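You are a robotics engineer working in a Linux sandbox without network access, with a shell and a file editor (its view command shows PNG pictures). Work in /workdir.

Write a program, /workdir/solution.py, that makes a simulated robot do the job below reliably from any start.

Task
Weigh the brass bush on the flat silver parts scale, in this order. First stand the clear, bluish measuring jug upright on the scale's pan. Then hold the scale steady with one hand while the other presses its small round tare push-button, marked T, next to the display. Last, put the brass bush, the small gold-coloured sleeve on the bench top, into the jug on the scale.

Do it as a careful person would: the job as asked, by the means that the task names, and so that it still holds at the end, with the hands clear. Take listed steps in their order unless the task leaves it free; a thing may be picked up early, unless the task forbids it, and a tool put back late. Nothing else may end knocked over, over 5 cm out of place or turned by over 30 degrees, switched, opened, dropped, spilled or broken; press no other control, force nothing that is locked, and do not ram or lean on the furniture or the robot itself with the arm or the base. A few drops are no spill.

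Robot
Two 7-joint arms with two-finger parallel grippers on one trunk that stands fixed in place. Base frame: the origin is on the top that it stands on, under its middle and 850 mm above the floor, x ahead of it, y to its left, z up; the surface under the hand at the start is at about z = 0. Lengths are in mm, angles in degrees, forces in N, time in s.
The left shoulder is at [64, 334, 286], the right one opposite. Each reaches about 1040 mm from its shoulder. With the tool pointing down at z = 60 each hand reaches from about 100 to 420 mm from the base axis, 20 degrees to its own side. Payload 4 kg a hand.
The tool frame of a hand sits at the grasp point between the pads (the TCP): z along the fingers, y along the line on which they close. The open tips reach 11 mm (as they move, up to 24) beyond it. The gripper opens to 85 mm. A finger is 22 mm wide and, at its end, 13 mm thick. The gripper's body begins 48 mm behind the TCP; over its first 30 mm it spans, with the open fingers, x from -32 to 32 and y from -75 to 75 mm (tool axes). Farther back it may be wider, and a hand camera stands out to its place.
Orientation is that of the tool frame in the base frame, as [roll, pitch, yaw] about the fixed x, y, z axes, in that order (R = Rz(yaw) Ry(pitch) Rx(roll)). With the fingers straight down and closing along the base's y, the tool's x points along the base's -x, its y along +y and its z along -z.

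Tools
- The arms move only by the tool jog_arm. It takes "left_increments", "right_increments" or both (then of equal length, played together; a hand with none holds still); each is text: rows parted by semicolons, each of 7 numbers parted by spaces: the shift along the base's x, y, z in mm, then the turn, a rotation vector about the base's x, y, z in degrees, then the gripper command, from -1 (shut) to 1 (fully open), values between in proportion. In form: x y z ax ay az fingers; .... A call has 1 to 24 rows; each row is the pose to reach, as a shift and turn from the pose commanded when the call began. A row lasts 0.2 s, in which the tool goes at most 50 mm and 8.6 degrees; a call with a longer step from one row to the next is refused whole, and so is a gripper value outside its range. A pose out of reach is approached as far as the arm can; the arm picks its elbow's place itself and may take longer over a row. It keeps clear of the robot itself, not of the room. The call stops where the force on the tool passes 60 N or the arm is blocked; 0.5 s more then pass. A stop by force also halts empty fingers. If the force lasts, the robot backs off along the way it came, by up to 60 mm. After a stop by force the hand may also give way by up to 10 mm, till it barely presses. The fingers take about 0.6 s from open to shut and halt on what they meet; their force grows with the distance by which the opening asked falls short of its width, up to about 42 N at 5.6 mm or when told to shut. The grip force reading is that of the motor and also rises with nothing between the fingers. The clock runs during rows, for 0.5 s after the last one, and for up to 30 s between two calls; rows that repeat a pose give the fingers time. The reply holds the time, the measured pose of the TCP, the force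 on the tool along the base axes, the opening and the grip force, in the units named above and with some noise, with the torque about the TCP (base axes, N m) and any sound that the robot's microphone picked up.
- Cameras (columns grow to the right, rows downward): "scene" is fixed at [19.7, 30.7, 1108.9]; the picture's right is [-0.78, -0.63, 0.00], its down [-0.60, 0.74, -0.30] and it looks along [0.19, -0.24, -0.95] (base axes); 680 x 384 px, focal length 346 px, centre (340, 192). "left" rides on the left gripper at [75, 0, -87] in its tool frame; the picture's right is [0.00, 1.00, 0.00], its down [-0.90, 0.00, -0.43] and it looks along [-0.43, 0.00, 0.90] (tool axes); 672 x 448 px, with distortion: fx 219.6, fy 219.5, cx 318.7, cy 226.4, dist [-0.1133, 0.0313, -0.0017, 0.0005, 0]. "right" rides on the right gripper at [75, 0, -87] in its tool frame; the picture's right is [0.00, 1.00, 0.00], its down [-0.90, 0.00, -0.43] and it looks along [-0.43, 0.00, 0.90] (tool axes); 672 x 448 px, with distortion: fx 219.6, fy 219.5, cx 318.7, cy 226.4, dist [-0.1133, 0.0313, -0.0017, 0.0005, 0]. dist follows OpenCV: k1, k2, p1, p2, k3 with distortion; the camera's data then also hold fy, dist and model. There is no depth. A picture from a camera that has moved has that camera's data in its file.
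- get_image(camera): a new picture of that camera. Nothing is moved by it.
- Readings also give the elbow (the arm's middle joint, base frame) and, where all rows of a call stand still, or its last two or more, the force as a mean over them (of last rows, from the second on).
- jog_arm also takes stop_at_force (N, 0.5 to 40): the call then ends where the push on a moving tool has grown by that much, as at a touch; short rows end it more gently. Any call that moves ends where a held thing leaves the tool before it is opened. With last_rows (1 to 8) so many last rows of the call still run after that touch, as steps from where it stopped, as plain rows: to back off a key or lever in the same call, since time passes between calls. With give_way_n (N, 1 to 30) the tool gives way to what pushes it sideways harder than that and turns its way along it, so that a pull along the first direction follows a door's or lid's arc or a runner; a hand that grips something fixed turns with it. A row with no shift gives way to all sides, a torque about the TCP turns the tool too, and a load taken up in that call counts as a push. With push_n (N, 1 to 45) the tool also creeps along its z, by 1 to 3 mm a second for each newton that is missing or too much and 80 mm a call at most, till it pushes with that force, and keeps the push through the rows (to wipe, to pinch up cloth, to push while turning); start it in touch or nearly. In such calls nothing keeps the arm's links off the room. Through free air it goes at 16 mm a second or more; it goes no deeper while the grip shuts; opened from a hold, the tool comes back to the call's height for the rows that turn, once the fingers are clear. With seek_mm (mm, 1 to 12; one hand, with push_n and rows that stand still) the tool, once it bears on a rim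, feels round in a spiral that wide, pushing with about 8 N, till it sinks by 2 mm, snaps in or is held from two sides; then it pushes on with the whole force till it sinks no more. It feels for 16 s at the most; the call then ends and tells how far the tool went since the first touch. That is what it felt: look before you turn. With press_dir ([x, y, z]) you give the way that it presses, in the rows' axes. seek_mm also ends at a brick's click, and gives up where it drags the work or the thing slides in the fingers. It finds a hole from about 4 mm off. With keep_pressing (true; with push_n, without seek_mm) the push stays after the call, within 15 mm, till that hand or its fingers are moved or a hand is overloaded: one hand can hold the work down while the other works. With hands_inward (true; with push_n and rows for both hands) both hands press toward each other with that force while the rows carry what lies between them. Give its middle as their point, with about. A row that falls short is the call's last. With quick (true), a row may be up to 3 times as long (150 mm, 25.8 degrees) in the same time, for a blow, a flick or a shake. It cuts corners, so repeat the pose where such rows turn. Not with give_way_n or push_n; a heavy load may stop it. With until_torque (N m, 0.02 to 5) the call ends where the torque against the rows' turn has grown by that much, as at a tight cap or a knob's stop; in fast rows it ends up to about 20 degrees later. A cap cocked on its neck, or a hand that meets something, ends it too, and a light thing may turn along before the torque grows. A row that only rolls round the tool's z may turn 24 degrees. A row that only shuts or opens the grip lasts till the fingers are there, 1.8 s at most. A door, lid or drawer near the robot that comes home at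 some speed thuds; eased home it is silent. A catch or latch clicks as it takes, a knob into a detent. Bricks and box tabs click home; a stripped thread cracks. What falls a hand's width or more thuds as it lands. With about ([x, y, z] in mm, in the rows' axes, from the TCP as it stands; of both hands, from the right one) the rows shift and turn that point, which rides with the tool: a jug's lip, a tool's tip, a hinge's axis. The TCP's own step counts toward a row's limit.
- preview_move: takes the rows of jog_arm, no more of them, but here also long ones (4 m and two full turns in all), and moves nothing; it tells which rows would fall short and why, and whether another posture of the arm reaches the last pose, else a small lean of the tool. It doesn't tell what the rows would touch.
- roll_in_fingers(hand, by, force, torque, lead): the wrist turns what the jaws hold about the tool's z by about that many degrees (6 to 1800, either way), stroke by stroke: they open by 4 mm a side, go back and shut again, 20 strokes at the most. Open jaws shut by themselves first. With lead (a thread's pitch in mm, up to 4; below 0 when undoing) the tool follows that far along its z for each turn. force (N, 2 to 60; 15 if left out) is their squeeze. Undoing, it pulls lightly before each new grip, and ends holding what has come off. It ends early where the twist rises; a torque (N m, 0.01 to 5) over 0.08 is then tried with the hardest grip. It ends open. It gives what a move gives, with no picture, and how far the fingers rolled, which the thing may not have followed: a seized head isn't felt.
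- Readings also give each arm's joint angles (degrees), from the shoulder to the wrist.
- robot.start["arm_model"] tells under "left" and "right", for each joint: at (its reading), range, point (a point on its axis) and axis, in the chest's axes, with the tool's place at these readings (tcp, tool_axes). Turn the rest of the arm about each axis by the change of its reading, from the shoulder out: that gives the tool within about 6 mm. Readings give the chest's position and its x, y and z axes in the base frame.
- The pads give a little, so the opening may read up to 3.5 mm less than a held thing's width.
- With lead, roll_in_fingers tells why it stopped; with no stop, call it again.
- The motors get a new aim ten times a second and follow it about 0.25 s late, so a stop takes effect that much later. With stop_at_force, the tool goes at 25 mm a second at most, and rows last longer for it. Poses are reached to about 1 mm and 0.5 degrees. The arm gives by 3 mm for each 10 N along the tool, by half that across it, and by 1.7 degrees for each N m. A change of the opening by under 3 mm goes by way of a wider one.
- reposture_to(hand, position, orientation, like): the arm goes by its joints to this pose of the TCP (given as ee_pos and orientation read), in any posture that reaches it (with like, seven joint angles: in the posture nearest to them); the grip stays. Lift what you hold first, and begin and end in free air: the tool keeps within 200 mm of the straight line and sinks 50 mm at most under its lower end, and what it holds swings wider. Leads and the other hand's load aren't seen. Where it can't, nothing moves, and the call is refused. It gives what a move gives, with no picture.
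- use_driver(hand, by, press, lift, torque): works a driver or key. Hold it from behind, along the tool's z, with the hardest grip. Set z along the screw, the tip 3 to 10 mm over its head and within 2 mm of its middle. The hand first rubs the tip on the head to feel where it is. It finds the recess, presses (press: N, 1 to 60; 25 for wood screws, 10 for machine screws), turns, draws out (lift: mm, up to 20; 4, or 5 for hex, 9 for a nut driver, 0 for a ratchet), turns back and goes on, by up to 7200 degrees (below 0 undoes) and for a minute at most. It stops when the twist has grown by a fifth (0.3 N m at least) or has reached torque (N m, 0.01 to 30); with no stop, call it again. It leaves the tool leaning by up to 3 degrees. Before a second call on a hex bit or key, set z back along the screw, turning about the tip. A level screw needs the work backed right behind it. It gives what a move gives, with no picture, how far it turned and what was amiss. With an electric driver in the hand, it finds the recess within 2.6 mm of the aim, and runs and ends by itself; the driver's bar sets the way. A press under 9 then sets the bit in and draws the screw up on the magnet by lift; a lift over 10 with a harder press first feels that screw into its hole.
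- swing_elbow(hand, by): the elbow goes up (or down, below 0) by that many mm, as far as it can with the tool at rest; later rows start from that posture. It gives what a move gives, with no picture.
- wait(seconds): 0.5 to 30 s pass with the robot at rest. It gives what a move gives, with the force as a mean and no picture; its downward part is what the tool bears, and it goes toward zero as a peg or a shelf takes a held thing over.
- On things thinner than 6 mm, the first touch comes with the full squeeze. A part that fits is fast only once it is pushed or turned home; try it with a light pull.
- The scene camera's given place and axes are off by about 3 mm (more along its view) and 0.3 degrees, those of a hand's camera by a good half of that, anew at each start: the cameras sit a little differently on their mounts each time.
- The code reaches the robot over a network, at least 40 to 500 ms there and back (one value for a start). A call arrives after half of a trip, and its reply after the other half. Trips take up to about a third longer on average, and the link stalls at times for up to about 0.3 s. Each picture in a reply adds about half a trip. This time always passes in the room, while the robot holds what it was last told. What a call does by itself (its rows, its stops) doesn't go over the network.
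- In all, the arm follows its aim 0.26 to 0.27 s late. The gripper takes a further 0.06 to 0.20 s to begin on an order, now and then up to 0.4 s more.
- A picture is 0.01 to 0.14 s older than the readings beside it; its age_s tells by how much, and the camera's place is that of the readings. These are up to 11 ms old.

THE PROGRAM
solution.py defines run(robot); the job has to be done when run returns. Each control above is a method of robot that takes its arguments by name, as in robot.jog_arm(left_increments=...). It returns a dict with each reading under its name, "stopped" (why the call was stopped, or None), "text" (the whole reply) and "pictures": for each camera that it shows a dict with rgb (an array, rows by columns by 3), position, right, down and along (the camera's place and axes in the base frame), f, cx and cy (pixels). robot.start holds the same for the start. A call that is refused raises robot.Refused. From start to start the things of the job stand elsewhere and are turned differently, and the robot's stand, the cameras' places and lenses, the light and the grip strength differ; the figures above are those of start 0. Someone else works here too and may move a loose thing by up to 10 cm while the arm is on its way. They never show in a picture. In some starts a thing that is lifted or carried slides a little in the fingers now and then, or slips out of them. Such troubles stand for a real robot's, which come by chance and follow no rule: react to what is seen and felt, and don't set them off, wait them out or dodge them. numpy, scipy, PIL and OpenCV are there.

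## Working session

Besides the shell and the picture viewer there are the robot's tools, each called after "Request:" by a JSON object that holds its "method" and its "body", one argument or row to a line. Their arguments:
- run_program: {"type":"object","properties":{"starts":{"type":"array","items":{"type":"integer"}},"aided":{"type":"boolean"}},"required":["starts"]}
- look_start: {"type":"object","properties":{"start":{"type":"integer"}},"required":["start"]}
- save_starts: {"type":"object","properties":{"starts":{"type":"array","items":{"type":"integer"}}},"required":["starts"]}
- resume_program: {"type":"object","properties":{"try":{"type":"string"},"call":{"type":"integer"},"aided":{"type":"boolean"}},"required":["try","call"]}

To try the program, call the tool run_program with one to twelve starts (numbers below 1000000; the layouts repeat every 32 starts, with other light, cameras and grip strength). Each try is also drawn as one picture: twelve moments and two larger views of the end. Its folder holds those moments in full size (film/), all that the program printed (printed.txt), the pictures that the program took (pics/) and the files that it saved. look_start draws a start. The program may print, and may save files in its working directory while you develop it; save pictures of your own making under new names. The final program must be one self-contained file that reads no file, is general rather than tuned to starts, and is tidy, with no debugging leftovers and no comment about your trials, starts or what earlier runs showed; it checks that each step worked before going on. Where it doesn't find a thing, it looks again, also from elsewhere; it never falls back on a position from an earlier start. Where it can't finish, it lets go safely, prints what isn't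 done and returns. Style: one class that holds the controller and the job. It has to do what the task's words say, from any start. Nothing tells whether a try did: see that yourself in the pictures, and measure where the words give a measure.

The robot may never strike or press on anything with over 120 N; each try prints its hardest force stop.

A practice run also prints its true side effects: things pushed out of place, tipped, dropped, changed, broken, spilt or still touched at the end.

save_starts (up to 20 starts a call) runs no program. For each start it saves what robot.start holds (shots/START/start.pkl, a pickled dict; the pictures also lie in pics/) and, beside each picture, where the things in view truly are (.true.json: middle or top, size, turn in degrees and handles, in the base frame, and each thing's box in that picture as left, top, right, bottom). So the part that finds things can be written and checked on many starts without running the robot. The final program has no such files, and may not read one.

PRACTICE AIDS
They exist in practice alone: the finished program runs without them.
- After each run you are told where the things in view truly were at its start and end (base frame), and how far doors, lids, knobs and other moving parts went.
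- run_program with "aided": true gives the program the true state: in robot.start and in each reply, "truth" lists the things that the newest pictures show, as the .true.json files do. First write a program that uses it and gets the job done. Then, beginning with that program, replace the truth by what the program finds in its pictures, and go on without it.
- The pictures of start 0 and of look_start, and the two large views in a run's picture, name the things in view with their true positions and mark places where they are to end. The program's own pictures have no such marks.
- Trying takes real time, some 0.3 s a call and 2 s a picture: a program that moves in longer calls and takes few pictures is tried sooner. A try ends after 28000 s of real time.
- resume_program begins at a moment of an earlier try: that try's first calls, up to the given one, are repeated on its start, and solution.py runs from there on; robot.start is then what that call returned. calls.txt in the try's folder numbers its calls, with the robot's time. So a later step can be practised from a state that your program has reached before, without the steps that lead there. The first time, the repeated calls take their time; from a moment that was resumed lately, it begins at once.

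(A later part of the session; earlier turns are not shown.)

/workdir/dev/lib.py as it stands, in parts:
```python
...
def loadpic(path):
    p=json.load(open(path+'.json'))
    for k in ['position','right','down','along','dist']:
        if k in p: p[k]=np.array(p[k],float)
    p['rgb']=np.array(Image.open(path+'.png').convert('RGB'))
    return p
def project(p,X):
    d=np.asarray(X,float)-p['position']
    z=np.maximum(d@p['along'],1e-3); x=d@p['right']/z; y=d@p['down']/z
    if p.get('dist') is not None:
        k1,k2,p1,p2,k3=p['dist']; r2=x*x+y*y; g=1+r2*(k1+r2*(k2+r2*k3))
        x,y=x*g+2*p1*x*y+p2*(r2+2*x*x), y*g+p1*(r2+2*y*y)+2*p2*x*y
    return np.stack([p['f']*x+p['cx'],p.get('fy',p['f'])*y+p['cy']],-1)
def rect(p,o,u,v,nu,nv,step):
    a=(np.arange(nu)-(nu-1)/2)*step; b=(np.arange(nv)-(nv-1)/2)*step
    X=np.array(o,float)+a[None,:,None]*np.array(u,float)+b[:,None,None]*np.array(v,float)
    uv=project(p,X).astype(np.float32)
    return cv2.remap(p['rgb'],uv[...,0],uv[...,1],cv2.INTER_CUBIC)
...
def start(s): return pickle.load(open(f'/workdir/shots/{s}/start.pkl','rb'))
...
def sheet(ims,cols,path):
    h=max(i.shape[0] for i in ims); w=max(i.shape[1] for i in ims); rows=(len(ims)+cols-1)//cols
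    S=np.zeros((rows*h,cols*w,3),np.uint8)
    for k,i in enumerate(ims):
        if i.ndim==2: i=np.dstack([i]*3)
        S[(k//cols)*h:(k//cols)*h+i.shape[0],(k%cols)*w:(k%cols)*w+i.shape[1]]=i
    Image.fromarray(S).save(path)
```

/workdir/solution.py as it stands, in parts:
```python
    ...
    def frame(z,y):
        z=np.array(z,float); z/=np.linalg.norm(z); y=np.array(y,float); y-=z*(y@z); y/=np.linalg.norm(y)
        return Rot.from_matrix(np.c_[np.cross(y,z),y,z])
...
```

View /workdir/dev/a.png

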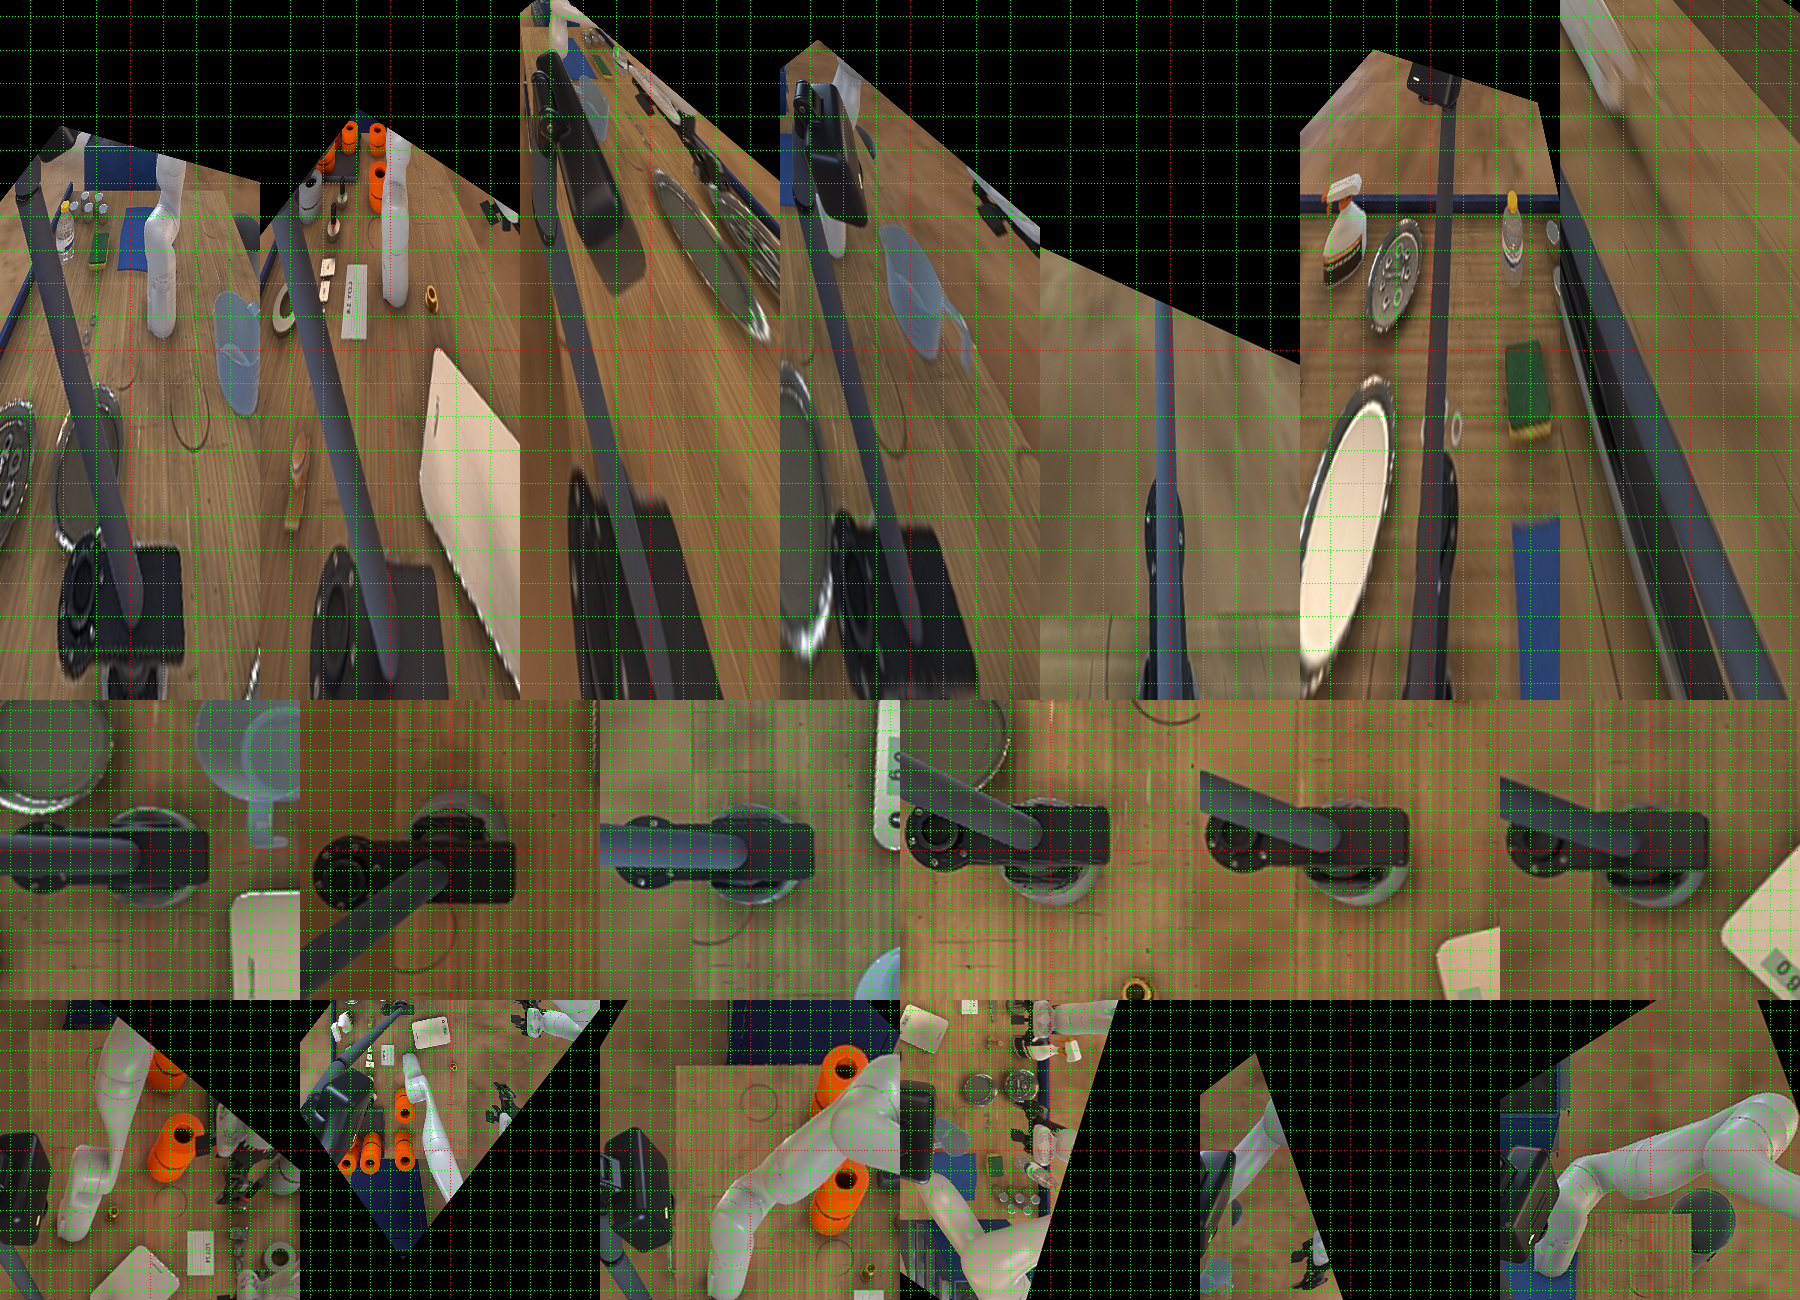

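```bash
cd /workdir; mkdir -p src; cat > src/a_head.py <<'E'
"""Weigh the brass bush: jug onto the scale, tare while holding the scale, bush into the jug.

Lengths are in mm, angles in degrees and forces in N, all in the robot's base frame.
"""
import itertools

import cv2
import numpy as np
from scipy import ndimage, optimize
from scipy.spatial.transform import Rotation

HANDS = ("left", "right")
UP = np.array([0.0, 0.0, 1.0])
E
cat > src/b_kin.py <<'E'

# ---------------------------------------------------------------- the robot's shape
# The left arm, stretched upward; the right arm is its mirror image.
MIRROR = {"left": np.array([1.0, 1.0, 1.0]), "right": np.array([1.0, -1.0, 1.0])}
SHOULDER = np.array([60.0, 330.0, 285.7])
JOINT_STEPS = np.array([[0, 0, 0], [0, 0, 0], [0, 11.8, 210.4], [0, 0, 210.4],
                        [0, -12.8, 208.4], [0, 0, 105.9], [0, -0.3, 309.5]])
UPPER_ARM, FOREARM, WRIST_TO_TCP = 420.8, 314.3, 309.5
JOINT_LOW = np.array([-175.0, -126, -175, 2, -175, -117, -175])
JOINT_HIGH = np.array([175.0, 126, 175, 145, 175, 117, 175])
TIP_REACH, TIP_HALF_WIDTH, FULL_OPENING = 24.0, 11.0, 85.0

# Balls that cover an arm: link, then x, y, z and radius in that link's frame.
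ARM_BALLS = np.array([
    [1, 0, 18, 85, 56], [1, 0, 12, 150, 52], [2, 0, 0, 0, 52], [2, 0, 0, 65, 52],
    [2, 0, 8, 135, 56], [2, 0, 18, 210, 56], [2, 0, -34, 210, 56],
    [3, 0, -34, 75, 46], [3, 0, -20, 145, 44], [4, 0, 0, 0, 42], [4, 0, -8, 55, 44],
    [4, 0, 18, 106, 46], [4, 0, -18, 106, 46], [5, 0, 10, 55, 44], [5, 0, 0, 105, 43]])
UPPER_ARM_BALLS = 7
# Balls that cover the gripper's body and its cameras, in the tool frame.
PALM_BALLS = np.array([
    [0, 0, -170, 44], [50, 24, -182, 33], [50, -24, -182, 33], [0, 0, -128, 43],
    [0, 0, -90, 42], [0, 44, -78, 27], [0, -44, -78, 27], [78, 0, -94, 25]])


def ball_chain(start, end, radius, spacing=None):
    """Balls (x, y, z, radius) along a line."""
    count = int(np.linalg.norm(np.subtract(end, start)) / (spacing or radius)) + 2
    return np.c_[np.linspace(start, end, count), np.full(count, radius)]


TRUNK_BALLS = np.vstack(
    [[[0, 0, 15, 60], [-135, 0, 830, 95]],
     ball_chain((45, 0, 85), (-100, 0, 95), 44, 36),
     ball_chain((-10, 0, 120), (-155, 0, 740), 24, 28)])
COLUMN_BALLS = np.vstack([ball_chain((60, 330, 20), (60, 330, 200), 54, 46),
                          [[60, 352, 280, 58], [60, 310, 280, 58]]])


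def mirrored(hand, balls):
    return balls * np.append(MIRROR[hand], 1.0)


def hand_balls(opening):
    """Balls that cover the gripper at this opening, in the tool frame."""
    half, ahead = opening / 2, TIP_REACH - 13 * (opening / FULL_OPENING) ** 2
    fingers = [[0, side * y, z, r] for side in (1, -1) for y, z, r in (
        (half + 4, ahead - 13, 13), (half + 8, ahead - 34, 17), (half + 18, ahead - 55, 21),
        (38 + half / 2, -52, 19), (half / 2 + 6, -48, 23))]
    return np.vstack([PALM_BALLS, fingers])


# ---------------------------------------------------------------- geometry and kinematics
def turn(axis, degrees):
    """Rotation matrices about the coordinate axis 0, 1 or 2."""
    angle = np.radians(degrees)
    i, j = (axis + 1) % 3, (axis + 2) % 3
    matrix = np.zeros(np.shape(angle) + (3, 3))
    matrix[..., axis, axis] = 1
    matrix[..., i, i] = matrix[..., j, j] = np.cos(angle)
    matrix[..., j, i] = np.sin(angle)
    matrix[..., i, j] = -matrix[..., j, i]
    return matrix


def apply(matrix, vector):
    return np.einsum("...ij,...j->...i", matrix, vector)


def unit(vector):
    return vector / np.maximum(np.linalg.norm(vector, axis=-1, keepdims=True), 1e-9)


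def wrap(degrees):
    return (degrees + 180.0) % 360.0 - 180.0


def heading(degrees):
    """Level unit vectors."""
    return turn(2, degrees)[..., 0]


def bearing(vector):
    return np.degrees(np.arctan2(vector[..., 1], vector[..., 0]))


def tool_down(yaw, lean=0.0, roll=0.0):
    """Tool axes: fingers down and x along yaw, the wrist then leant away from x, then rolled."""
    return turn(2, yaw) @ turn(1, -np.asarray(lean)) @ np.diag([1.0, -1.0, -1.0]) @ turn(2, roll)


def placed(balls, position, axes):
    """Balls given in a frame, for one or many poses of that frame."""
    centres = balls[:, :3] @ np.swapaxes(axes, -1, -2) + np.asarray(position)[..., None, :]
    radii = np.broadcast_to(balls[:, 3:], centres.shape[:-1] + (1,))
    return np.concatenate([centres, radii], -1)


def gaps(balls, others):
    """Distance from each ball to the nearest of the others."""
    centres, targets = balls[..., :3], np.swapaxes(others[..., :3], -1, -2)
    squared = ((centres ** 2).sum(-1)[..., None] - 2 * centres @ targets
               + (targets ** 2).sum(-2)[..., None, :])
    return (np.sqrt(np.maximum(squared, 0)) - others[..., None, :, 3]).min(-1) - balls[..., 3]


def link_frames(joints):
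    """Origins and axes of the left arm's links; the last is the tool frame."""
    angles = joints * [-1, 1, 1, 1, 1, 1, 1] + [0, 0, 0, 0, 0, 0, 180]
    origin, axes, frames = SHOULDER, np.eye(3), []
    for k, step in enumerate(JOINT_STEPS):
        origin = origin + axes @ step
        axes = axes @ turn(1 if k % 2 else 2, angles[..., k])
        frames.append((origin, axes))
    return frames


def tool_pose(hand, joints):
    position, axes = link_frames(joints)[-1]
    mirror = MIRROR[hand]
    return position * mirror, axes * np.outer(mirror, mirror)


def arm_balls(hand, joints, tool):
    """Balls that cover the moving arm, followed by the given balls of the tool frame."""
    frames = link_frames(joints)
    parts = [placed(ARM_BALLS[ARM_BALLS[:, 0] == k, 1:], *frames[k]) for k in range(1, 6)]
    parts.append(placed(mirrored(hand, tool), *frames[6]))
    return mirrored(hand, np.concatenate(parts, -2))


def zyz_angles(matrix, sign):
    """Angles a, b, c of Rz(a) Ry(b) Rz(c), with b of the given sign."""
    first = np.arctan2(sign * matrix[..., 1, 2], sign * matrix[..., 0, 2])
    last = np.arctan2(sign * matrix[..., 2, 1], -sign * matrix[..., 2, 0])
    return np.degrees([first, sign * np.arccos(np.clip(matrix[..., 2, 2], -1, 1)), last])


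def solve_arm(hand, position, axes, style):
    """Joint angles for tool poses, NaN where there are none.

    A style is the elbow's swing from its highest place and the signs of joints 2 and 6.
    """
    mirror = MIRROR[hand]
    position, axes = position * mirror, axes * np.outer(mirror, mirror)
    swing, shoulder_sign, wrist_sign = np.moveaxis(np.asarray(style, float), -1, 0)
    swing = np.radians(swing)[..., None]
    wrist = position - WRIST_TO_TCP * axes[..., 2] - SHOULDER
    for _ in range(4):
        span = np.linalg.norm(wrist, axis=-1)
        cosine = (span ** 2 - UPPER_ARM ** 2 - FOREARM ** 2) / (2 * UPPER_ARM * FOREARM)
        bend = np.arccos(np.clip(cosine, -1, 1))
        lift = np.arctan2(FOREARM * np.sin(bend), UPPER_ARM + FOREARM * np.cos(bend))[..., None]
        along = unit(wrist)
        side = unit(np.cross(UP, along))
        outward = np.cos(swing) * np.cross(along, side) + np.sin(swing) * side
        upper = np.cos(lift) * along + np.sin(lift) * outward
        hinge = np.cross(outward, along)
        elbow_axes = np.stack([np.cross(hinge, upper), hinge, upper], -1)
        q1, q2, q3 = zyz_angles(elbow_axes, shoulder_sign)
        q4 = np.broadcast_to(np.degrees(bend), q1.shape)
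        rest = np.swapaxes(elbow_axes @ turn(1, q4), -1, -2) @ axes @ turn(2, 180.0)
        joints = np.stack([-q1, q2, q3, q4, *zyz_angles(rest, wrist_sign)], -1)
        miss = position - link_frames(joints)[-1][0]
        wrist = wrist + miss
    return np.where(np.linalg.norm(miss, axis=-1, keepdims=True) < 2.0, joints, np.nan)


def joint_room(joints):
    """Degrees left to the nearest joint limit."""
    room = np.minimum(joints - JOINT_LOW, JOINT_HIGH - joints).min(-1)
    return np.nan_to_num(room, nan=-1.0)
E
cat src/a_head.py src/b_kin.py > dev/k.py
python3 - <<'E'
import sys; sys.path.insert(0,'/workdir/dev')
from lib import *
import k, time
np.set_printoptions(precision=2,suppress=True,linewidth=200)
ims=[]
for s in [3,13,29,17]:
    d=start(s); p=d['pictures']['scene']; im=cv2.resize(p['rgb'],None,fx=1.5,fy=1.5,interpolation=cv2.INTER_CUBIC)
    for h in k.HANDS:
        q=np.array(d[h+'_joint angles']); P,R=k.tool_pose(h,q)
        print(P-d[h+'_ee_pos'],k.Rotation.from_matrix(R).as_euler('xyz',degrees=True),d[h+'_orientation'])
        B=np.vstack([k.arm_balls(h,q,k.hand_balls(85)),k.mirrored(h,k.COLUMN_BALLS),k.TRUNK_BALLS])
        uv=(project(p,B[:,:3])+.5)*1.5-.5; z=(B[:,:3]-p['position'])@p['along']
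        for (u,v),r,zz in zip(uv,B[:,3],z):
            if zz>50: cv2.circle(im,(int(u),int(v)),int(r*p['f']/zz*1.5),(255,0,0),1)
    ims.append(im)
sheet(ims,2,'/workdir/dev/a.png')
st=np.array([[s,a,b] for s in (-30,0,30) for a in (1,-1) for b in (1,-1)])
Q=k.solve_arm('right',np.array([300.,-400,100]),k.tool_down(170,10),st); print(Q); print(k.tool_pose('right',Q)[0][:3],np.abs(k.tool_pose('right',Q)[1]-k.tool_down(170,10)).max())
t=time.time(); Q=k.solve_arm('right',np.random.rand(10000,3)*500,k.tool_down(np.random.rand(10000)*360,10),st[0]); print(time.time()-t)
E
```

```text
[ 0.02 -0.43  0.16] [-179.91    0.13  179.96] [-179.9, 0.1, -179.9]
[-0.36 -0.04 -0.28] [-179.96   -0.    179.99] [180.0, 0.0, 180.0]
[0.25 0.22 0.2 ] [ 179.99    0.02 -179.99] [-180.0, 0.0, -180.0]
[ 0.01  0.19 -0.11] [-179.99    0.07  179.95] [-180.0, 0.1, -180.0]
[-0.05  0.29 -0.11] [-179.99    0.1  -179.95] [-179.9, 0.1, -179.9]
[ 0.17 -0.13  0.14] [-179.92    0.04  179.99] [180.0, 0.0, 180.0]
[-0.24  0.03 -0.45] [179.93  -0.07 179.91] [-180.0, 0.0, -180.0]
[-0.17 -0.01 -0.23] [-179.98    0.01  179.99] [-180.0, 0.0, -180.0]
[[  29.84   31.3    62.24  131.35  -32.81   48.17 -133.72]
 [  29.87   31.33   62.17  131.29  147.17  -48.2    46.18]
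 [-155.15  -32.24 -119.71  128.62  -32.11   48.94 -132.04]
 [-155.12  -32.27 -119.77  128.56  147.87  -48.97   47.86]
 [ -15.4    20.85    0.    129.87    1.48   39.25 -175.83]
 [ -15.29   20.85    0.    129.87 -178.55  -39.24    4.08]
 [ 160.14  -20.76 -180.    130.04    2.7    39.08 -172.39]
 [ 160.25  -20.76 -180.    130.04 -177.33  -39.08    7.53]
 [ -57.     33.91  -57.48  128.51   36.47   49.    143.53]
 [ -56.97   33.88  -57.53  128.57 -143.54  -48.97  -36.57]
 [ 118.1   -32.97  120.82  131.34   37.49   48.11  145.03]
 [ 118.13  -32.94  120.77  131.4  -142.53  -48.09  -35.07]]
[[ 300. -400.  100.]
 [ 300. -400.  100.]
 [ 300. -400.  100.]] 1.2490009027033011e-15
0.21376705169677734
```

View /workdir/dev/a.png

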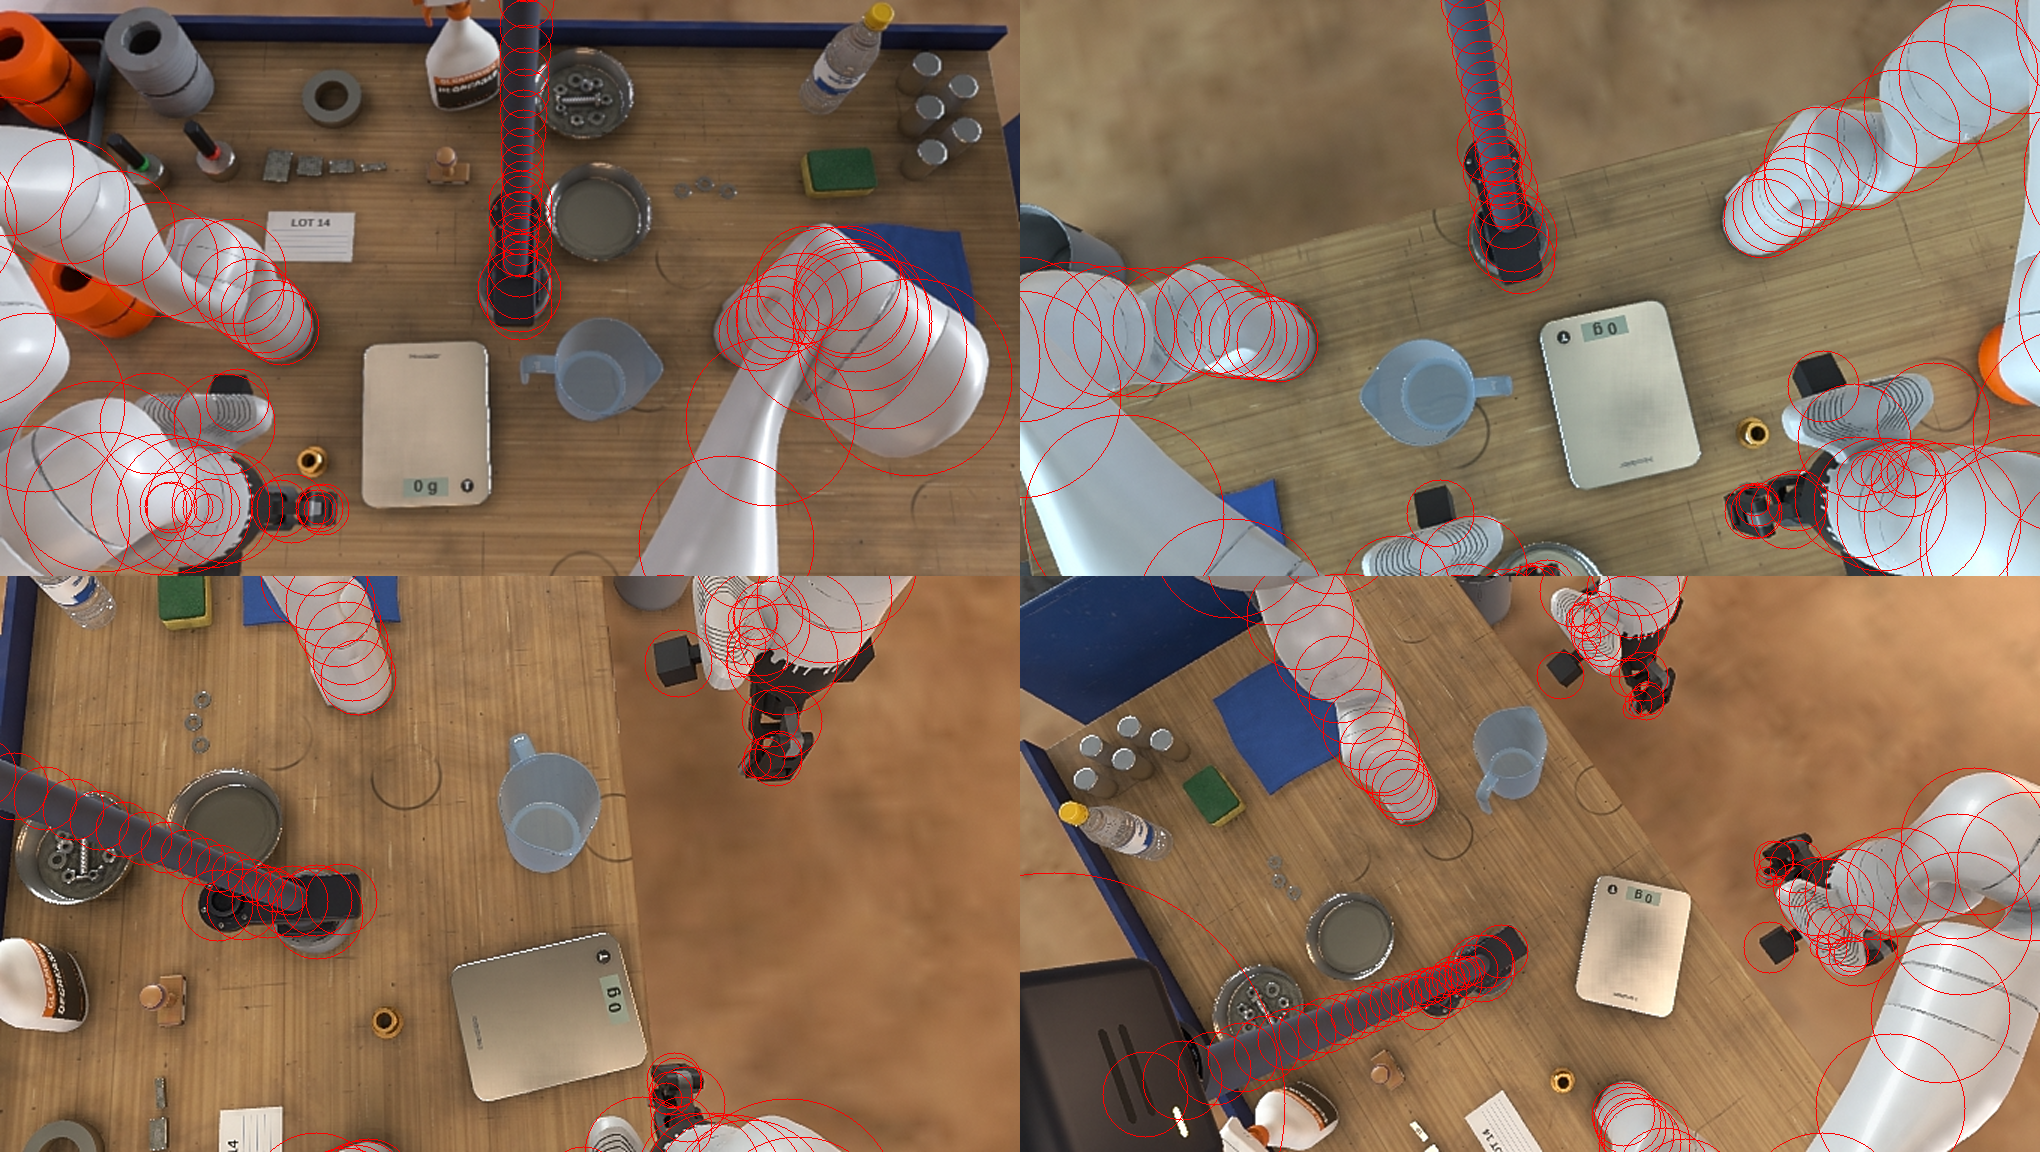

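```bash
cd /workdir; sed -i 's/\[0, 0, -90, 42\], \[0, 44/[-38, 0, -135, 22], [0, 0, -90, 42], [0, 44/' src/b_kin.py
cat > dev/exp_base.py <<'E'

class X:
    def __init__(s,robot):
        s.robot=robot; s.r=robot.start; s.G={'left':1,'right':1}; s.T={}; s.upd(s.r)
    def upd(s,r):
        t=r.get('truth')
        if t:
            for x in (t['things'] if isinstance(t,dict) else t): s.T[x['name']]=x
    def pose(s,h): return np.array(s.r[h+'_ee_pos']), Rotation.from_euler('xyz',s.r[h+'_orientation'],degrees=True).as_matrix()
    def rep(s,tag,h,r):
        s.r=r; s.upd(r)
        print(tag,h,'t',r['t'],r[h+'_ee_pos'],'F',r[h+'_contact_force'],'w',r[h+'_gripper_width'],r[h+'_grip_force'],'q',[int(v) for v in r[h+'_joint angles']],'STOP',r['stopped'],[ (k,v) for k,v in r.items() if not k.startswith(('left_','right_','chest')) and k not in('text','t','truth','pictures','stopped') and 'allow a turn' not in k])
    def move(s,h,p=None,R=None,g=None,step=30,d=None,**kw):
        p0,R0=s.pose(h)
        if g is not None: s.G[h]=g
        dp=np.array(d,float) if d is not None else (np.zeros(3) if p is None else np.array(p)-p0)
        rv=np.zeros(3) if R is None else np.degrees(Rotation.from_matrix(R@R0.T).as_rotvec())
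        n=min(24,int(max(1,np.ceil(np.linalg.norm(dp)/step),np.ceil(np.linalg.norm(rv)/8))))
        rows=';'.join(' '.join('%.2f'%v for v in [*(dp*k/n),*(rv*k/n),s.G[h]]) for k in range(1,n+1))
        r=s.robot.jog_arm(**{h+'_increments':rows},**kw); s.rep('move',h,r); return r
    def go(s,h,p,R):
        st=np.array([[w,a,b] for w in (-20,0,20) for a in (1,-1) for b in (1,-1)])
        Q=solve_arm(h,np.array(p,float),R,st); q0=np.array(s.r[h+'_joint angles'])
        c=np.abs(Q-q0).sum(1)+abs(st[:,0])*2+1e4*(joint_room(Q)<4); q=Q[np.nanargmin(c)]
        print('   want',q.round().astype(int).tolist())
        try: s.rep('go',h,s.robot.reposture_to(hand=h,position=list(map(float,p)),orientation=Rotation.from_matrix(R).as_euler('xyz',degrees=True).tolist(),like=q.tolist()))
        except s.robot.Refused as e: print('REFUSED',e)
    def pic(s,c):
        r=s.robot.get_image(camera=c); s.upd(r)
        print('   pic',c,[(n[:9],s.T[n]['centre'],s.T[n].get('tilt',s.T[n].get('now'))) for n in ('measuring jug','parts scale','brass bush','parts scale tare button')])
    def wait(s,h,t=1): s.rep('wait',h,s.robot.wait(seconds=t))
E
cat > dev/exp2.py <<'E'
def run(robot):
    x=X(robot); T=x.T
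    def jug(): return np.array(T['jug']['top'])*[1,1,0]
    C=np.array(T['parts scale']['centre'])*[1,1,0]; sy=T['parts scale']['yaw']; su,sv=heading(sy),heading(sy+90)
    out=heading(-15.)
    Rg=Rotation.from_rotvec(np.radians(4.3)*np.cross(UP,out)).as_matrix()@tool_down(-15-90+0.)
    x.move('left',g=0.1)
    x.go('left',jug()+out*60+UP*300,Rg); x.pic('left')
    x.move('left',jug()+out*60+UP*200); x.pic('left')
    x.move('left',jug()+out*57.5+UP*137); x.pic('left')
    x.move('left',g=-1); x.wait('left')
    x.move('left',d=(0,0,50)); x.wait('left'); x.pic('left')
    P=C+18*sv
    x.go('right',(330,-520,350),tool_down(180.))
    x.go('left',P+out*57.5+UP*187,Rg); x.pic('left')
    x.move('left',d=(0,0,-45),step=2,stop_at_force=3); x.wait('left'); x.pic('scene')
    x.move('left',g=0)
    x.move('left',d=(0,0,90)); x.pic('left')
    B=C+54.7*su-86.2*sv
    def tip(R,lean): return R@np.array([-11*(lean>0),0,24])
    Rp=tool_down(bearing(sv-su),20.)
    x.move('left',d=(60,100,0),g=-1)
    x.go('left',B-tip(Rp,20)+UP*200,Rp)
    x.move('left',B-tip(Rp,20)+UP*60); x.pic('left')
    H=C-66*su-86*sv
    Rh=tool_down(bearing(su),25.)
    x.move('right',g=-1)
    x.go('right',H-tip(Rh,25)+UP*200,Rh)
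    x.move('right',H-tip(Rh,25)+UP*40); x.pic('right')
    x.move('right',d=(0,0,-30),step=2,stop_at_force=3)
    r=robot.jog_arm(right_increments=';'.join(['0 0 0 0 0 0 -1']*6),push_n=8,keep_pressing=True,press_dir=[0,0,-1]); x.rep('hold','right',r)
    x.wait('right'); x.pic('left');x.pic('right');x.pic('scene')
    x.move('left',B-tip(Rp,20)+UP*28)
    for f in (1.5,1.5,1.5,2,2):
        x.move('left',d=(0,0,-10),step=0.5,stop_at_force=f); x.wait('left'); x.pic('left'); x.rep('other','right',x.r)
    x.move('left',d=(0,0,30)); x.pic('left'); x.rep('other','right',x.r)
    x.move('right',d=(0,0,30)); x.pic('left')
    x.move('right',d=(0,-60,150))
    U=np.array(T['brass bush']['centre'])*[1,1,0]; Ru=tool_down(100.)
    x.go('right',U+UP*200,Ru); x.move('right',U+UP*90,g=0.5); x.pic('right'); U=np.array(T['brass bush']['centre'])*[1,1,0]
    x.move('right',U+UP*40); x.pic('right'); x.move('right',g=-1); x.wait('right'); x.move('right',d=(0,0,190)); x.wait('right'); x.pic('right')
    x.move('left',d=(60,120,100))
    x.go('right',jug()+UP*230,Ru); x.pic('right')
    x.move('right',jug()+UP*170); x.move('right',d=(0,0,-70),step=3,stop_at_force=2); x.pic('right');x.pic('left')
    x.move('right',d=(0,0,10)); x.move('right',g=-0.1); x.wait('right'); x.pic('right'); x.move('right',d=(0,0,100)); x.pic('right'); x.pic('scene')
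E
cat src/a_head.py src/b_kin.py dev/exp_base.py dev/exp2.py > solution.py
```

```text
(no output)
```

Request:
{"method": "run_program", "body": {
  "starts": [27],
  "aided": true
}}

```text
start 27: the program ran to its end; ended at 137 s after 80 calls; force stops 0; side effects: jug is still touched; picture: runs/005_start27/film.png
truly, at the start (base frame, mm): measuring jug middle [292.0, 178.0, 73.0], turned 75.0 degrees; parts scale pan top [266.0, -170.0, 18.0], turned 106.0 degrees; parts scale middle [283.0, -165.0, 9.0], turned 106.0 degrees; parts scale tare button middle [350.0, -88.0, 19.0], slid to -0.0 (shut 0.0, open 2.0); brass bush middle [200.0, -483.0, 16.0], turned -177.0 degrees; jug top [288.0, 164.0, 4.0], turned 75.0 degrees
truly, at the end (base frame, mm): measuring jug middle [269.0, -156.0, 192.0], turned 75.0 degrees; parts scale middle [283.0, -165.0, 9.0], turned 106.0 degrees; parts scale tare button middle [350.0, -88.0, 19.0], slid to -0.0 (shut 0.0, open 2.0); brass bush middle [200.0, -483.0, 16.0], turned -177.0 degrees; inspection card middle [-80.0, -300.0, 1.0], turned 90.0 degrees
truly, parts that move: parts scale tare button slides from 0 (shut) to 2 (open) mm: -0 at the start, -0 to 1.5 on the way, -0 at the end
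] STOP None []
move right t 115.2 [200.7, -483.6, 268.0] F [0.1, -0.6, -1.1] w 0.1 25.7 q [-121, 43, -123, 122, 34, 86, 86] STOP None []
wait right t 116.8 [200.8, -483.8, 267.8] F [0.4, 0.6, 0.6] w 0.1 25.7 q [-121, 43, -123, 122, 34, 86, 86] STOP None []
   pic right [('measuring', [270.0, -156.0, 91.0], 0), ('parts sca', [283.0, -165.0, 9.0], 0), ('brass bus', [200.0, -483.0, 16.0], 0), ('parts sca', [350.0, -88.0, 19.0], -0.0)]
move left t 119.5 [409.2, 27.9, 173.3] F [-0.6, -0.6, 0.4] w 0.3 25.2 q [23, 28, -5, 98, -21, 54, 102] STOP None []
   want [-42, 15, -91, 121, 17, 60, 42]
go right t 123.8 [266.3, -170.0, 230.1] F [-0.6, -0.1, -0.6] w 0.1 26.4 q [-41, 14, -90, 121, 16, 60, 42] STOP None []
   pic right [('measuring', [270.0, -156.0, 91.0], 0), ('parts sca', [283.0, -165.0, 9.0], 0), ('brass bus', [200.0, -483.0, 16.0], 0), ('parts sca', [350.0, -88.0, 19.0], -0.0)]
move right t 125.4 [265.3, -169.4, 169.5] F [0.2, -0.6, -0.2] w 0.1 26.2 q [-22, 19, -73, 128, 24, 48, 33] STOP None []
move right t 130.8 [266.1, -169.6, 100.1] F [0.9, -0.1, 0.3] w 0.1 26.1 q [-5, 26, -55, 135, 39, 35, 18] STOP None []
   pic right [('measuring', [270.0, -156.0, 91.0], 0), ('parts sca', [283.0, -165.0, 9.0], 0), ('brass bus', [200.0, -483.0, 16.0], 0), ('parts sca', [350.0, -88.0, 19.0], -0.0)]
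   pic left [('measuring', [270.0, -156.0, 91.0], 0), ('parts sca', [283.0, -165.0, 9.0], 0), ('brass bus', [200.0, -483.0, 16.0], 0), ('parts sca', [350.0, -88.0, 19.0], -0.0)]
move right t 132.0 [265.6, -171.0, 110.1] F [0.3, -0.3, -0.7] w 0.1 25.8 q [-7, 25, -57, 134, 37, 37, 21] STOP None []
move right t 133.6 [265.4, -171.1, 109.6] F [-0.4, 0.1, -1.9] w 34.4 0.1 q [-7, 25, -57, 134, 37, 36, 20] STOP None []
wait right t 135.2 [265.5, -171.1, 109.7] F [0.6, -0.5, -1.7] w 34.4 0.0 q [-7, 25, -57, 134, 37, 36, 21] STOP None []
   pic right [('measuring', [269.0, -156.0, 91.0], 0), ('parts sca', [283.0, -165.0, 9.0], 0), ('brass bus', [200.0, -483.0, 16.0], 0), ('parts sca', [350.0, -88.0, 19.0], -0.0)]
move right t 136.7 [265.3, -171.5, 211.1] F [0.4, 0.1, -2.0] w 34.4 0.0 q [-36, 14, -84, 124, 17, 55, 42] STOP None []
   pic right [('measuring', [269.0, -156.0, 192.0], 0), ('parts sca', [283.0, -165.0, 9.0], 0), ('brass bus', [200.0, -483.0, 16.0], 0), ('parts sca', [350.0, -88.0, 19.0], -0.0)]
   pic scene [('measuring', [269.0, -156.0, 192.0], 0), ('parts sca', [283.0, -165.0, 9.0], 0), ('brass bus', [200.0, -483.0, 16.0], 0), ('parts sca', [350.0, -88.0, 19.0], -0.0)]
```

```bash
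cd /workdir; python3 - <<'E'
import re
for l in open('runs/005_start27/printed.txt').read().splitlines()[:92]:
    if l.startswith('   pic'):
        v=eval(l[l.index('['):]); print('    pic',l.split()[1],[int(a) for a in v[0][1]],v[0][2],'B',[int(a) for a in v[2][1]],'btn',v[3][2])
    else: print(l.replace(' STOP None []','').replace(', ',',')[:260])
E
ls runs/005_start27/pics/*.png | xargs -n1 basename | tr '\n' ' '
```

```text
move left t 1.1 [543.5,-5.0,358.6] F [0.2,-0.9,0.3] w 47.2 0.2 q [32,42,-8,35,5,102,143]
   want [31,8,0,99,-1,77,74]
go left t 5.3 [345.5,149.0,300.1] F [0.4,-0.3,-0.9] w 47.2 0.0 q [30,8,0,99,-1,76,74]
    pic left [292, 178, 73] 0 B [200, -483, 16] btn -0.0
move left t 6.9 [346.6,148.9,199.1] F [-0.9,-0.8,-0.3] w 47.2 0.0 q [29,14,-1,111,-1,58,74]
    pic left [292, 178, 73] 0 B [200, -483, 16] btn -0.0
move left t 8.3 [343.1,148.1,137.7] F [-0.7,0.2,0.7] w 47.2 0.1 q [29,20,-1,117,-1,46,74]
    pic left [292, 178, 73] 0 B [200, -483, 16] btn -0.0
move left t 9.6 [343.0,148.1,138.0] F [-0.8,0.6,-0.4] w 5.2 29.8 q [29,20,-1,117,-1,45,74]
wait left t 11.2 [343.0,148.1,138.0] F [0.2,0.5,-0.6] w 5.2 29.9 q [29,20,-1,117,-1,45,74]
move left t 12.2 [343.2,146.3,188.4] F [-1.3,0.3,-1.1] w 5.2 29.9 q [29,15,-2,112,0,55,73]
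wait left t 13.8 [343.3,146.5,187.8] F [-1.3,-0.3,-1.6] w 5.2 30.1 q [29,15,-2,112,0,55,73]
    pic left [292, 176, 123] 0 B [200, -483, 16] btn -0.0
   want [67,-13,89,98,13,83,-159]
go right t 29.3 [330.1,-520.0,350.1] F [-0.3,-0.9,-0.2] w 85.4 0.0 q [66,-10,92,97,10,82,-156]
   want [61,44,0,63,-3,76,45]
go left t 32.3 [320.8,-185.0,187.2] F [-0.3,0.5,-1.6] w 5.2 30.2 q [60,44,-2,63,-1,75,43]
    pic left [269, -156, 122] 0 B [200, -483, 16] btn -0.0
move left t 36.8 [321.9,-184.9,155.6] F [0.1,-0.7,0.1] w 5.2 30.1 q [59,45,-2,65,-1,71,43] STOP stopped in row 19 (left hand): the force on the tool changed by as much as was asked; the commanded pose now lies on the row's line,as far along as the tool got [('
wait left t 38.4 [321.9,-184.9,155.6] F [0.8,0.4,0.3] w 5.2 30.1 q [59,45,-2,65,-1,71,43]
    pic scene [270, -156, 91] 0 B [200, -483, 16] btn -0.0
move left t 39.7 [321.9,-184.9,155.6] F [-0.1,-0.8,-0.2] w 42.8 0.1 q [59,45,-2,65,-1,71,43]
move left t 41.0 [321.6,-185.3,245.9] F [-0.4,0.0,-0.9] w 42.8 0.2 q [59,42,-3,55,-1,84,43]
    pic left [270, -156, 91] 0 B [200, -483, 16] btn -0.0
move left t 42.5 [380.7,-85.9,245.4] F [0.4,-0.6,-0.9] w 0.3 25.7 q [48,34,-3,69,0,78,53]
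   want [44,27,0,90,-23,60,86]
go left t 44.9 [349.8,-90.5,226.3] F [0.8,-0.8,-0.7] w 0.3 25.2 q [41,27,-3,89,-20,59,84]
move left t 46.5 [349.0,-89.9,86.8] F [-0.4,-1.0,1.4] w 0.3 25.2 q [39,39,-6,99,-25,38,93]
    pic left [270, -156, 91] 0 B [200, -483, 16] btn -0.0
move right t 48.2 [330.2,-520.0,350.0] F [-0.1,0.2,0.6] w 0.0 25.7 q [66,-10,92,97,10,82,-156]
   want [135,-21,126,113,-9,58,103]
go right t 62.2 [383.6,-205.0,226.2] F [0.0,-0.4,0.0] w 0.0 25.9 q [137,-20,129,112,-10,58,105]
move right t 64.0 [383.3,-206.2,67.0] F [0.5,0.3,0.3] w 0.0 26.2 q [148,-40,141,123,0,29,104]
    pic right [270, -156, 91] 0 B [200, -483, 16] btn -0.0
move right t 67.4 [383.8,-204.7,44.0] F [0.3,0.0,0.1] w 0.0 26.3 q [150,-43,143,124,0,25,105] STOP stopped in row 14 (right hand): the force on the tool changed by as much as was asked; the commanded pose now lies on the row's line,as far along as the tool got
hold right t 69.2 [383.8,-204.7,44.0] F [-0.9,0.0,8.0] w 0.0 21.1 q [150,-43,143,124,0,25,104]
wait right t 70.8 [383.8,-204.7,44.0] F [-0.8,-0.1,8.5] w 0.0 22.3 q [150,-43,143,124,0,25,104]
    pic left [270, -156, 90] 0 B [200, -483, 16] btn -0.0
    pic right [270, -156, 90] 0 B [200, -483, 16] btn -0.0
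    pic scene [270, -156, 90] 0 B [200, -483, 16] btn -0.0
move left t 72.3 [348.9,-89.9,53.9] F [-1.6,-0.3,0.0] w 0.3 25.1 q [38,42,-7,100,-25,34,95]
move left t 77.0 [349.5,-91.2,45.8] F [-0.2,-0.6,0.8] w 0.3 22.3 q [38,43,-8,100,-25,33,95] STOP stopped in row 20 (left hand): the force on the tool changed by as much as was asked; the commanded pose now lies on the row's line,as far along as the tool got [(
wait left t 78.6 [349.5,-91.2,45.9] F [-0.5,0.1,1.5] w 0.3 21.8 q [38,43,-8,100,-25,33,95]
    pic left [270, -156, 90] 0 B [200, -483, 16] btn 0.5
other right t 78.6 [383.8,-204.7,44.0] F [-0.9,0.7,9.7] w 0.0 21.9 q [150,-43,143,124,0,25,104]
move left t 80.8 [349.6,-90.7,45.1] F [-0.4,0.5,1.7] w 0.3 21.8 q [38,44,-8,100,-25,32,95] STOP stopped in row 7 (left hand): the force on the tool changed by as much as was asked; the commanded pose now lies on the row's line,as far along as the tool got [('s
wait left t 82.4 [349.6,-90.7,45.1] F [-0.5,0.2,2.3] w 0.3 22.1 q [38,44,-8,100,-25,32,95]
    pic left [270, -156, 90] 0 B [200, -483, 16] btn 1.4
other right t 82.4 [383.8,-204.7,44.0] F [-1.5,-0.4,9.0] w 0.0 22.2 q [150,-43,143,124,0,25,104]
move left t 84.0 [349.6,-90.7,45.0] F [-1.1,-0.1,2.4] w 0.3 21.9 q [38,44,-8,100,-25,32,95] STOP stopped in row 5 (left hand): the force on the tool changed by as much as was asked; the commanded pose now lies on the row's line,as far along as the tool got [('
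wait left t 85.6 [349.6,-90.7,45.1] F [-0.4,-0.4,2.6] w 0.3 21.8 q [38,44,-8,100,-25,32,95]
    pic left [270, -156, 90] 0 B [200, -483, 16] btn 1.4
other right t 85.6 [383.8,-204.7,44.0] F [-1.1,-0.6,8.7] w 0.0 22.2 q [150,-43,143,124,0,25,104]
move left t 87.3 [349.6,-90.7,45.0] F [0.2,-0.3,1.8] w 0.3 21.4 q [38,44,-8,100,-25,32,95] STOP stopped in row 5 (left hand): the force on the tool changed by as much as was asked; the commanded pose now lies on the row's line,as far along as the tool got [('s
wait left t 88.9 [349.6,-90.7,45.1] F [0.2,-0.3,2.4] w 0.3 22.1 q [38,44,-8,100,-25,32,95]
    pic left [270, -156, 90] 0 B [200, -483, 16] btn 1.4
other right t 88.9 [383.8,-204.7,44.0] F [-0.7,0.7,8.9] w 0.0 21.7 q [150,-43,143,124,0,25,104]
move left t 90.6 [349.3,-90.3,45.0] F [0.4,-0.6,1.8] w 0.3 21.6 q [38,44,-8,100,-25,32,95] STOP stopped in row 5 (left hand): the force on the tool changed by as much as was asked; the commanded pose now lies on the row's line,as far along as the tool got [('s
wait left t 92.2 [349.3,-90.3,45.1] F [-0.5,-0.2,1.9] w 0.3 22.0 q [38,44,-8,100,-25,32,95]
    pic left [270, -156, 90] 0 B [200, -483, 16] btn 1.4
other right t 92.2 [383.8,-204.7,44.0] F [-0.4,0.4,8.1] w 0.0 21.7 q [150,-43,143,124,0,25,104]
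move left t 93.2 [350.2,-90.4,75.4] F [1.2,0.1,-1.1] w 0.3 25.7 q [38,40,-7,99,-24,36,93]
    pic left [270, -156, 90] 0 B [200, -483, 16] btn -0.0
other right t 93.2 [383.8,-204.7,44.0] F [-0.5,0.9,9.1] w 0.0 21.8 q [150,-43,143,124,0,25,104]
move right t 94.1 [384.5,-203.5,70.5] F [0.1,-1.2,-0.2] w 0.0 25.8 q [148,-39,140,123,0,30,103]
    pic left [270, -156, 91] 0 B [200, -483, 16] btn -0.0
move right t 96.0 [382.4,-264.7,221.0] F [-0.5,0.2,-0.6] w 0.0 25.3 q [128,-21,129,112,-8,61,112]
   want [24,-15,60,135,16,54,125]
go right t 101.5 [199.8,-483.5,200.1] F [-0.9,-0.3,0.2] w 0.0 25.9 q [25,-16,60,135,17,54,124]
move right t 108.2 [200.3,-482.2,88.7] F [-0.4,-0.5,-1.0] w 64.5 0.0 q [-93,25,-59,144,47,30,94]
    pic right [270, -156, 91] 0 B [200, -483, 16] btn -0.0
move right t 110.0 [201.9,-484.6,78.5] F [0.1,-0.3,-0.4] w 64.5 0.0 q [-100,51,-85,144,67,56,64] STOP None [('right hand out of reach,approached as far as the arm can','row 1 (row 1: joint 4 at its end (1 is at the shoulder); short by 13.0 mm and 0.0 degrees)'
    pic right [270, -156, 91] 0 B [200, -483, 16] btn -0.0
move right t 111.6 [201.9,-484.6,78.5] F [-0.4,-0.4,0.1] w 0.1 26.5 q [-100,51,-85,144,67,56,64]
wait right t 113.2 [201.9,-484.6,78.5] F [0.0,0.0,0.4] w 0.1 26.4 q [-100,51,-85,144,67,56,64]
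move right t 115.2 [200.7,-483.6,268.0] F [0.1,-0.6,-1.1] w 0.1 25.7 q [-121,43,-123,122,34,86,86]
wait right t 116.8 [200.8,-483.8,267.8] F [0.4,0.6,0.6] w 0.1 25.7 q [-121,43,-123,122,34,86,86]
    pic right [270, -156, 91] 0 B [200, -483, 16] btn -0.0
move left t 119.5 [409.2,27.9,173.3] F [-0.6,-0.6,0.4] w 0.3 25.2 q [23,28,-5,98,-21,54,102]
   want [-42,15,-91,121,17,60,42]
go right t 123.8 [266.3,-170.0,230.1] F [-0.6,-0.1,-0.6] w 0.1 26.4 q [-41,14,-90,121,16,60,42]
    pic right [270, -156, 91] 0 B [200, -483, 16] btn -0.0
move right t 125.4 [265.3,-169.4,169.5] F [0.2,-0.6,-0.2] w 0.1 26.2 q [-22,19,-73,128,24,48,33]
move right t 130.8 [266.1,-169.6,100.1] F [0.9,-0.1,0.3] w 0.1 26.1 q [-5,26,-55,135,39,35,18]
    pic right [270, -156, 91] 0 B [200, -483, 16] btn -0.0
    pic left [270, -156, 91] 0 B [200, -483, 16] btn -0.0
move right t 132.0 [265.6,-171.0,110.1] F [0.3,-0.3,-0.7] w 0.1 25.8 q [-7,25,-57,134,37,37,21]
move right t 133.6 [265.4,-171.1,109.6] F [-0.4,0.1,-1.9] w 34.4 0.1 q [-7,25,-57,134,37,36,20]
wait right t 135.2 [265.5,-171.1,109.7] F [0.6,-0.5,-1.7] w 34.4 0.0 q [-7,25,-57,134,37,36,21]
    pic right [269, -156, 91] 0 B [200, -483, 16] btn -0.0
move right t 136.7 [265.3,-171.5,211.1] F [0.4,0.1,-2.0] w 34.4 0.0 q [-36,14,-84,124,17,55,42]
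    pic right [269, -156, 192] 0 B [200, -483, 16] btn -0.0
000_left.png 000_right.png 000_scene.png 004_left.png 006_left.png 008_left.png 014_left.png 018_left.png 022_scene.png 025_left.png 030_left.png 035_right.png 040_left.png 041_right.png 042_scene.png 047_left.png 051_left.png 054_left.png 058_left.png 061_left.png 063_left.png 066_left.png 072_right.png 074_right.png 080_right.png 084_right.png 088_right.png 089_left.png 093_right.png 095_right.png 096_scene.png 
```

```bash
cd /workdir; python3 - <<'E'
import sys; sys.path.insert(0,'/workdir/dev')
from lib import *
R='/workdir/runs/005_start27/pics/'
def ax(y): y=np.radians(y); return np.array([np.cos(y),np.sin(y),0]),np.array([-np.sin(y),np.cos(y),0])
u,v=ax(106); C=np.array([283,-165,18])
ims=[]
for n in '018_left 022_scene 025_left 030_left 035_right 040_left 041_right 047_left 051_left 061_left 063_left 066_left 084_right 089_left 093_right 096_scene'.split():
    im=rect(loadpic(R+n),C-80*v,u,-v,330,150,0.6); cv2.putText(im,n,(2,14),0,0.5,(255,0,0),1); ims.append(im)
sheet(ims,4,'dev/b.png')
sheet([loadpic(R+n)['rgb'] for n in '006_left 014_left 040_left 041_right'.split()],2,'dev/a.png')
a=np.array(Image.open('dev/a.png'));b=np.array(Image.open('dev/b.png'))
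Image.fromarray(np.vstack([a[:,:1320],b])).save('dev/a.png')
E
```

```text
(no output)
```

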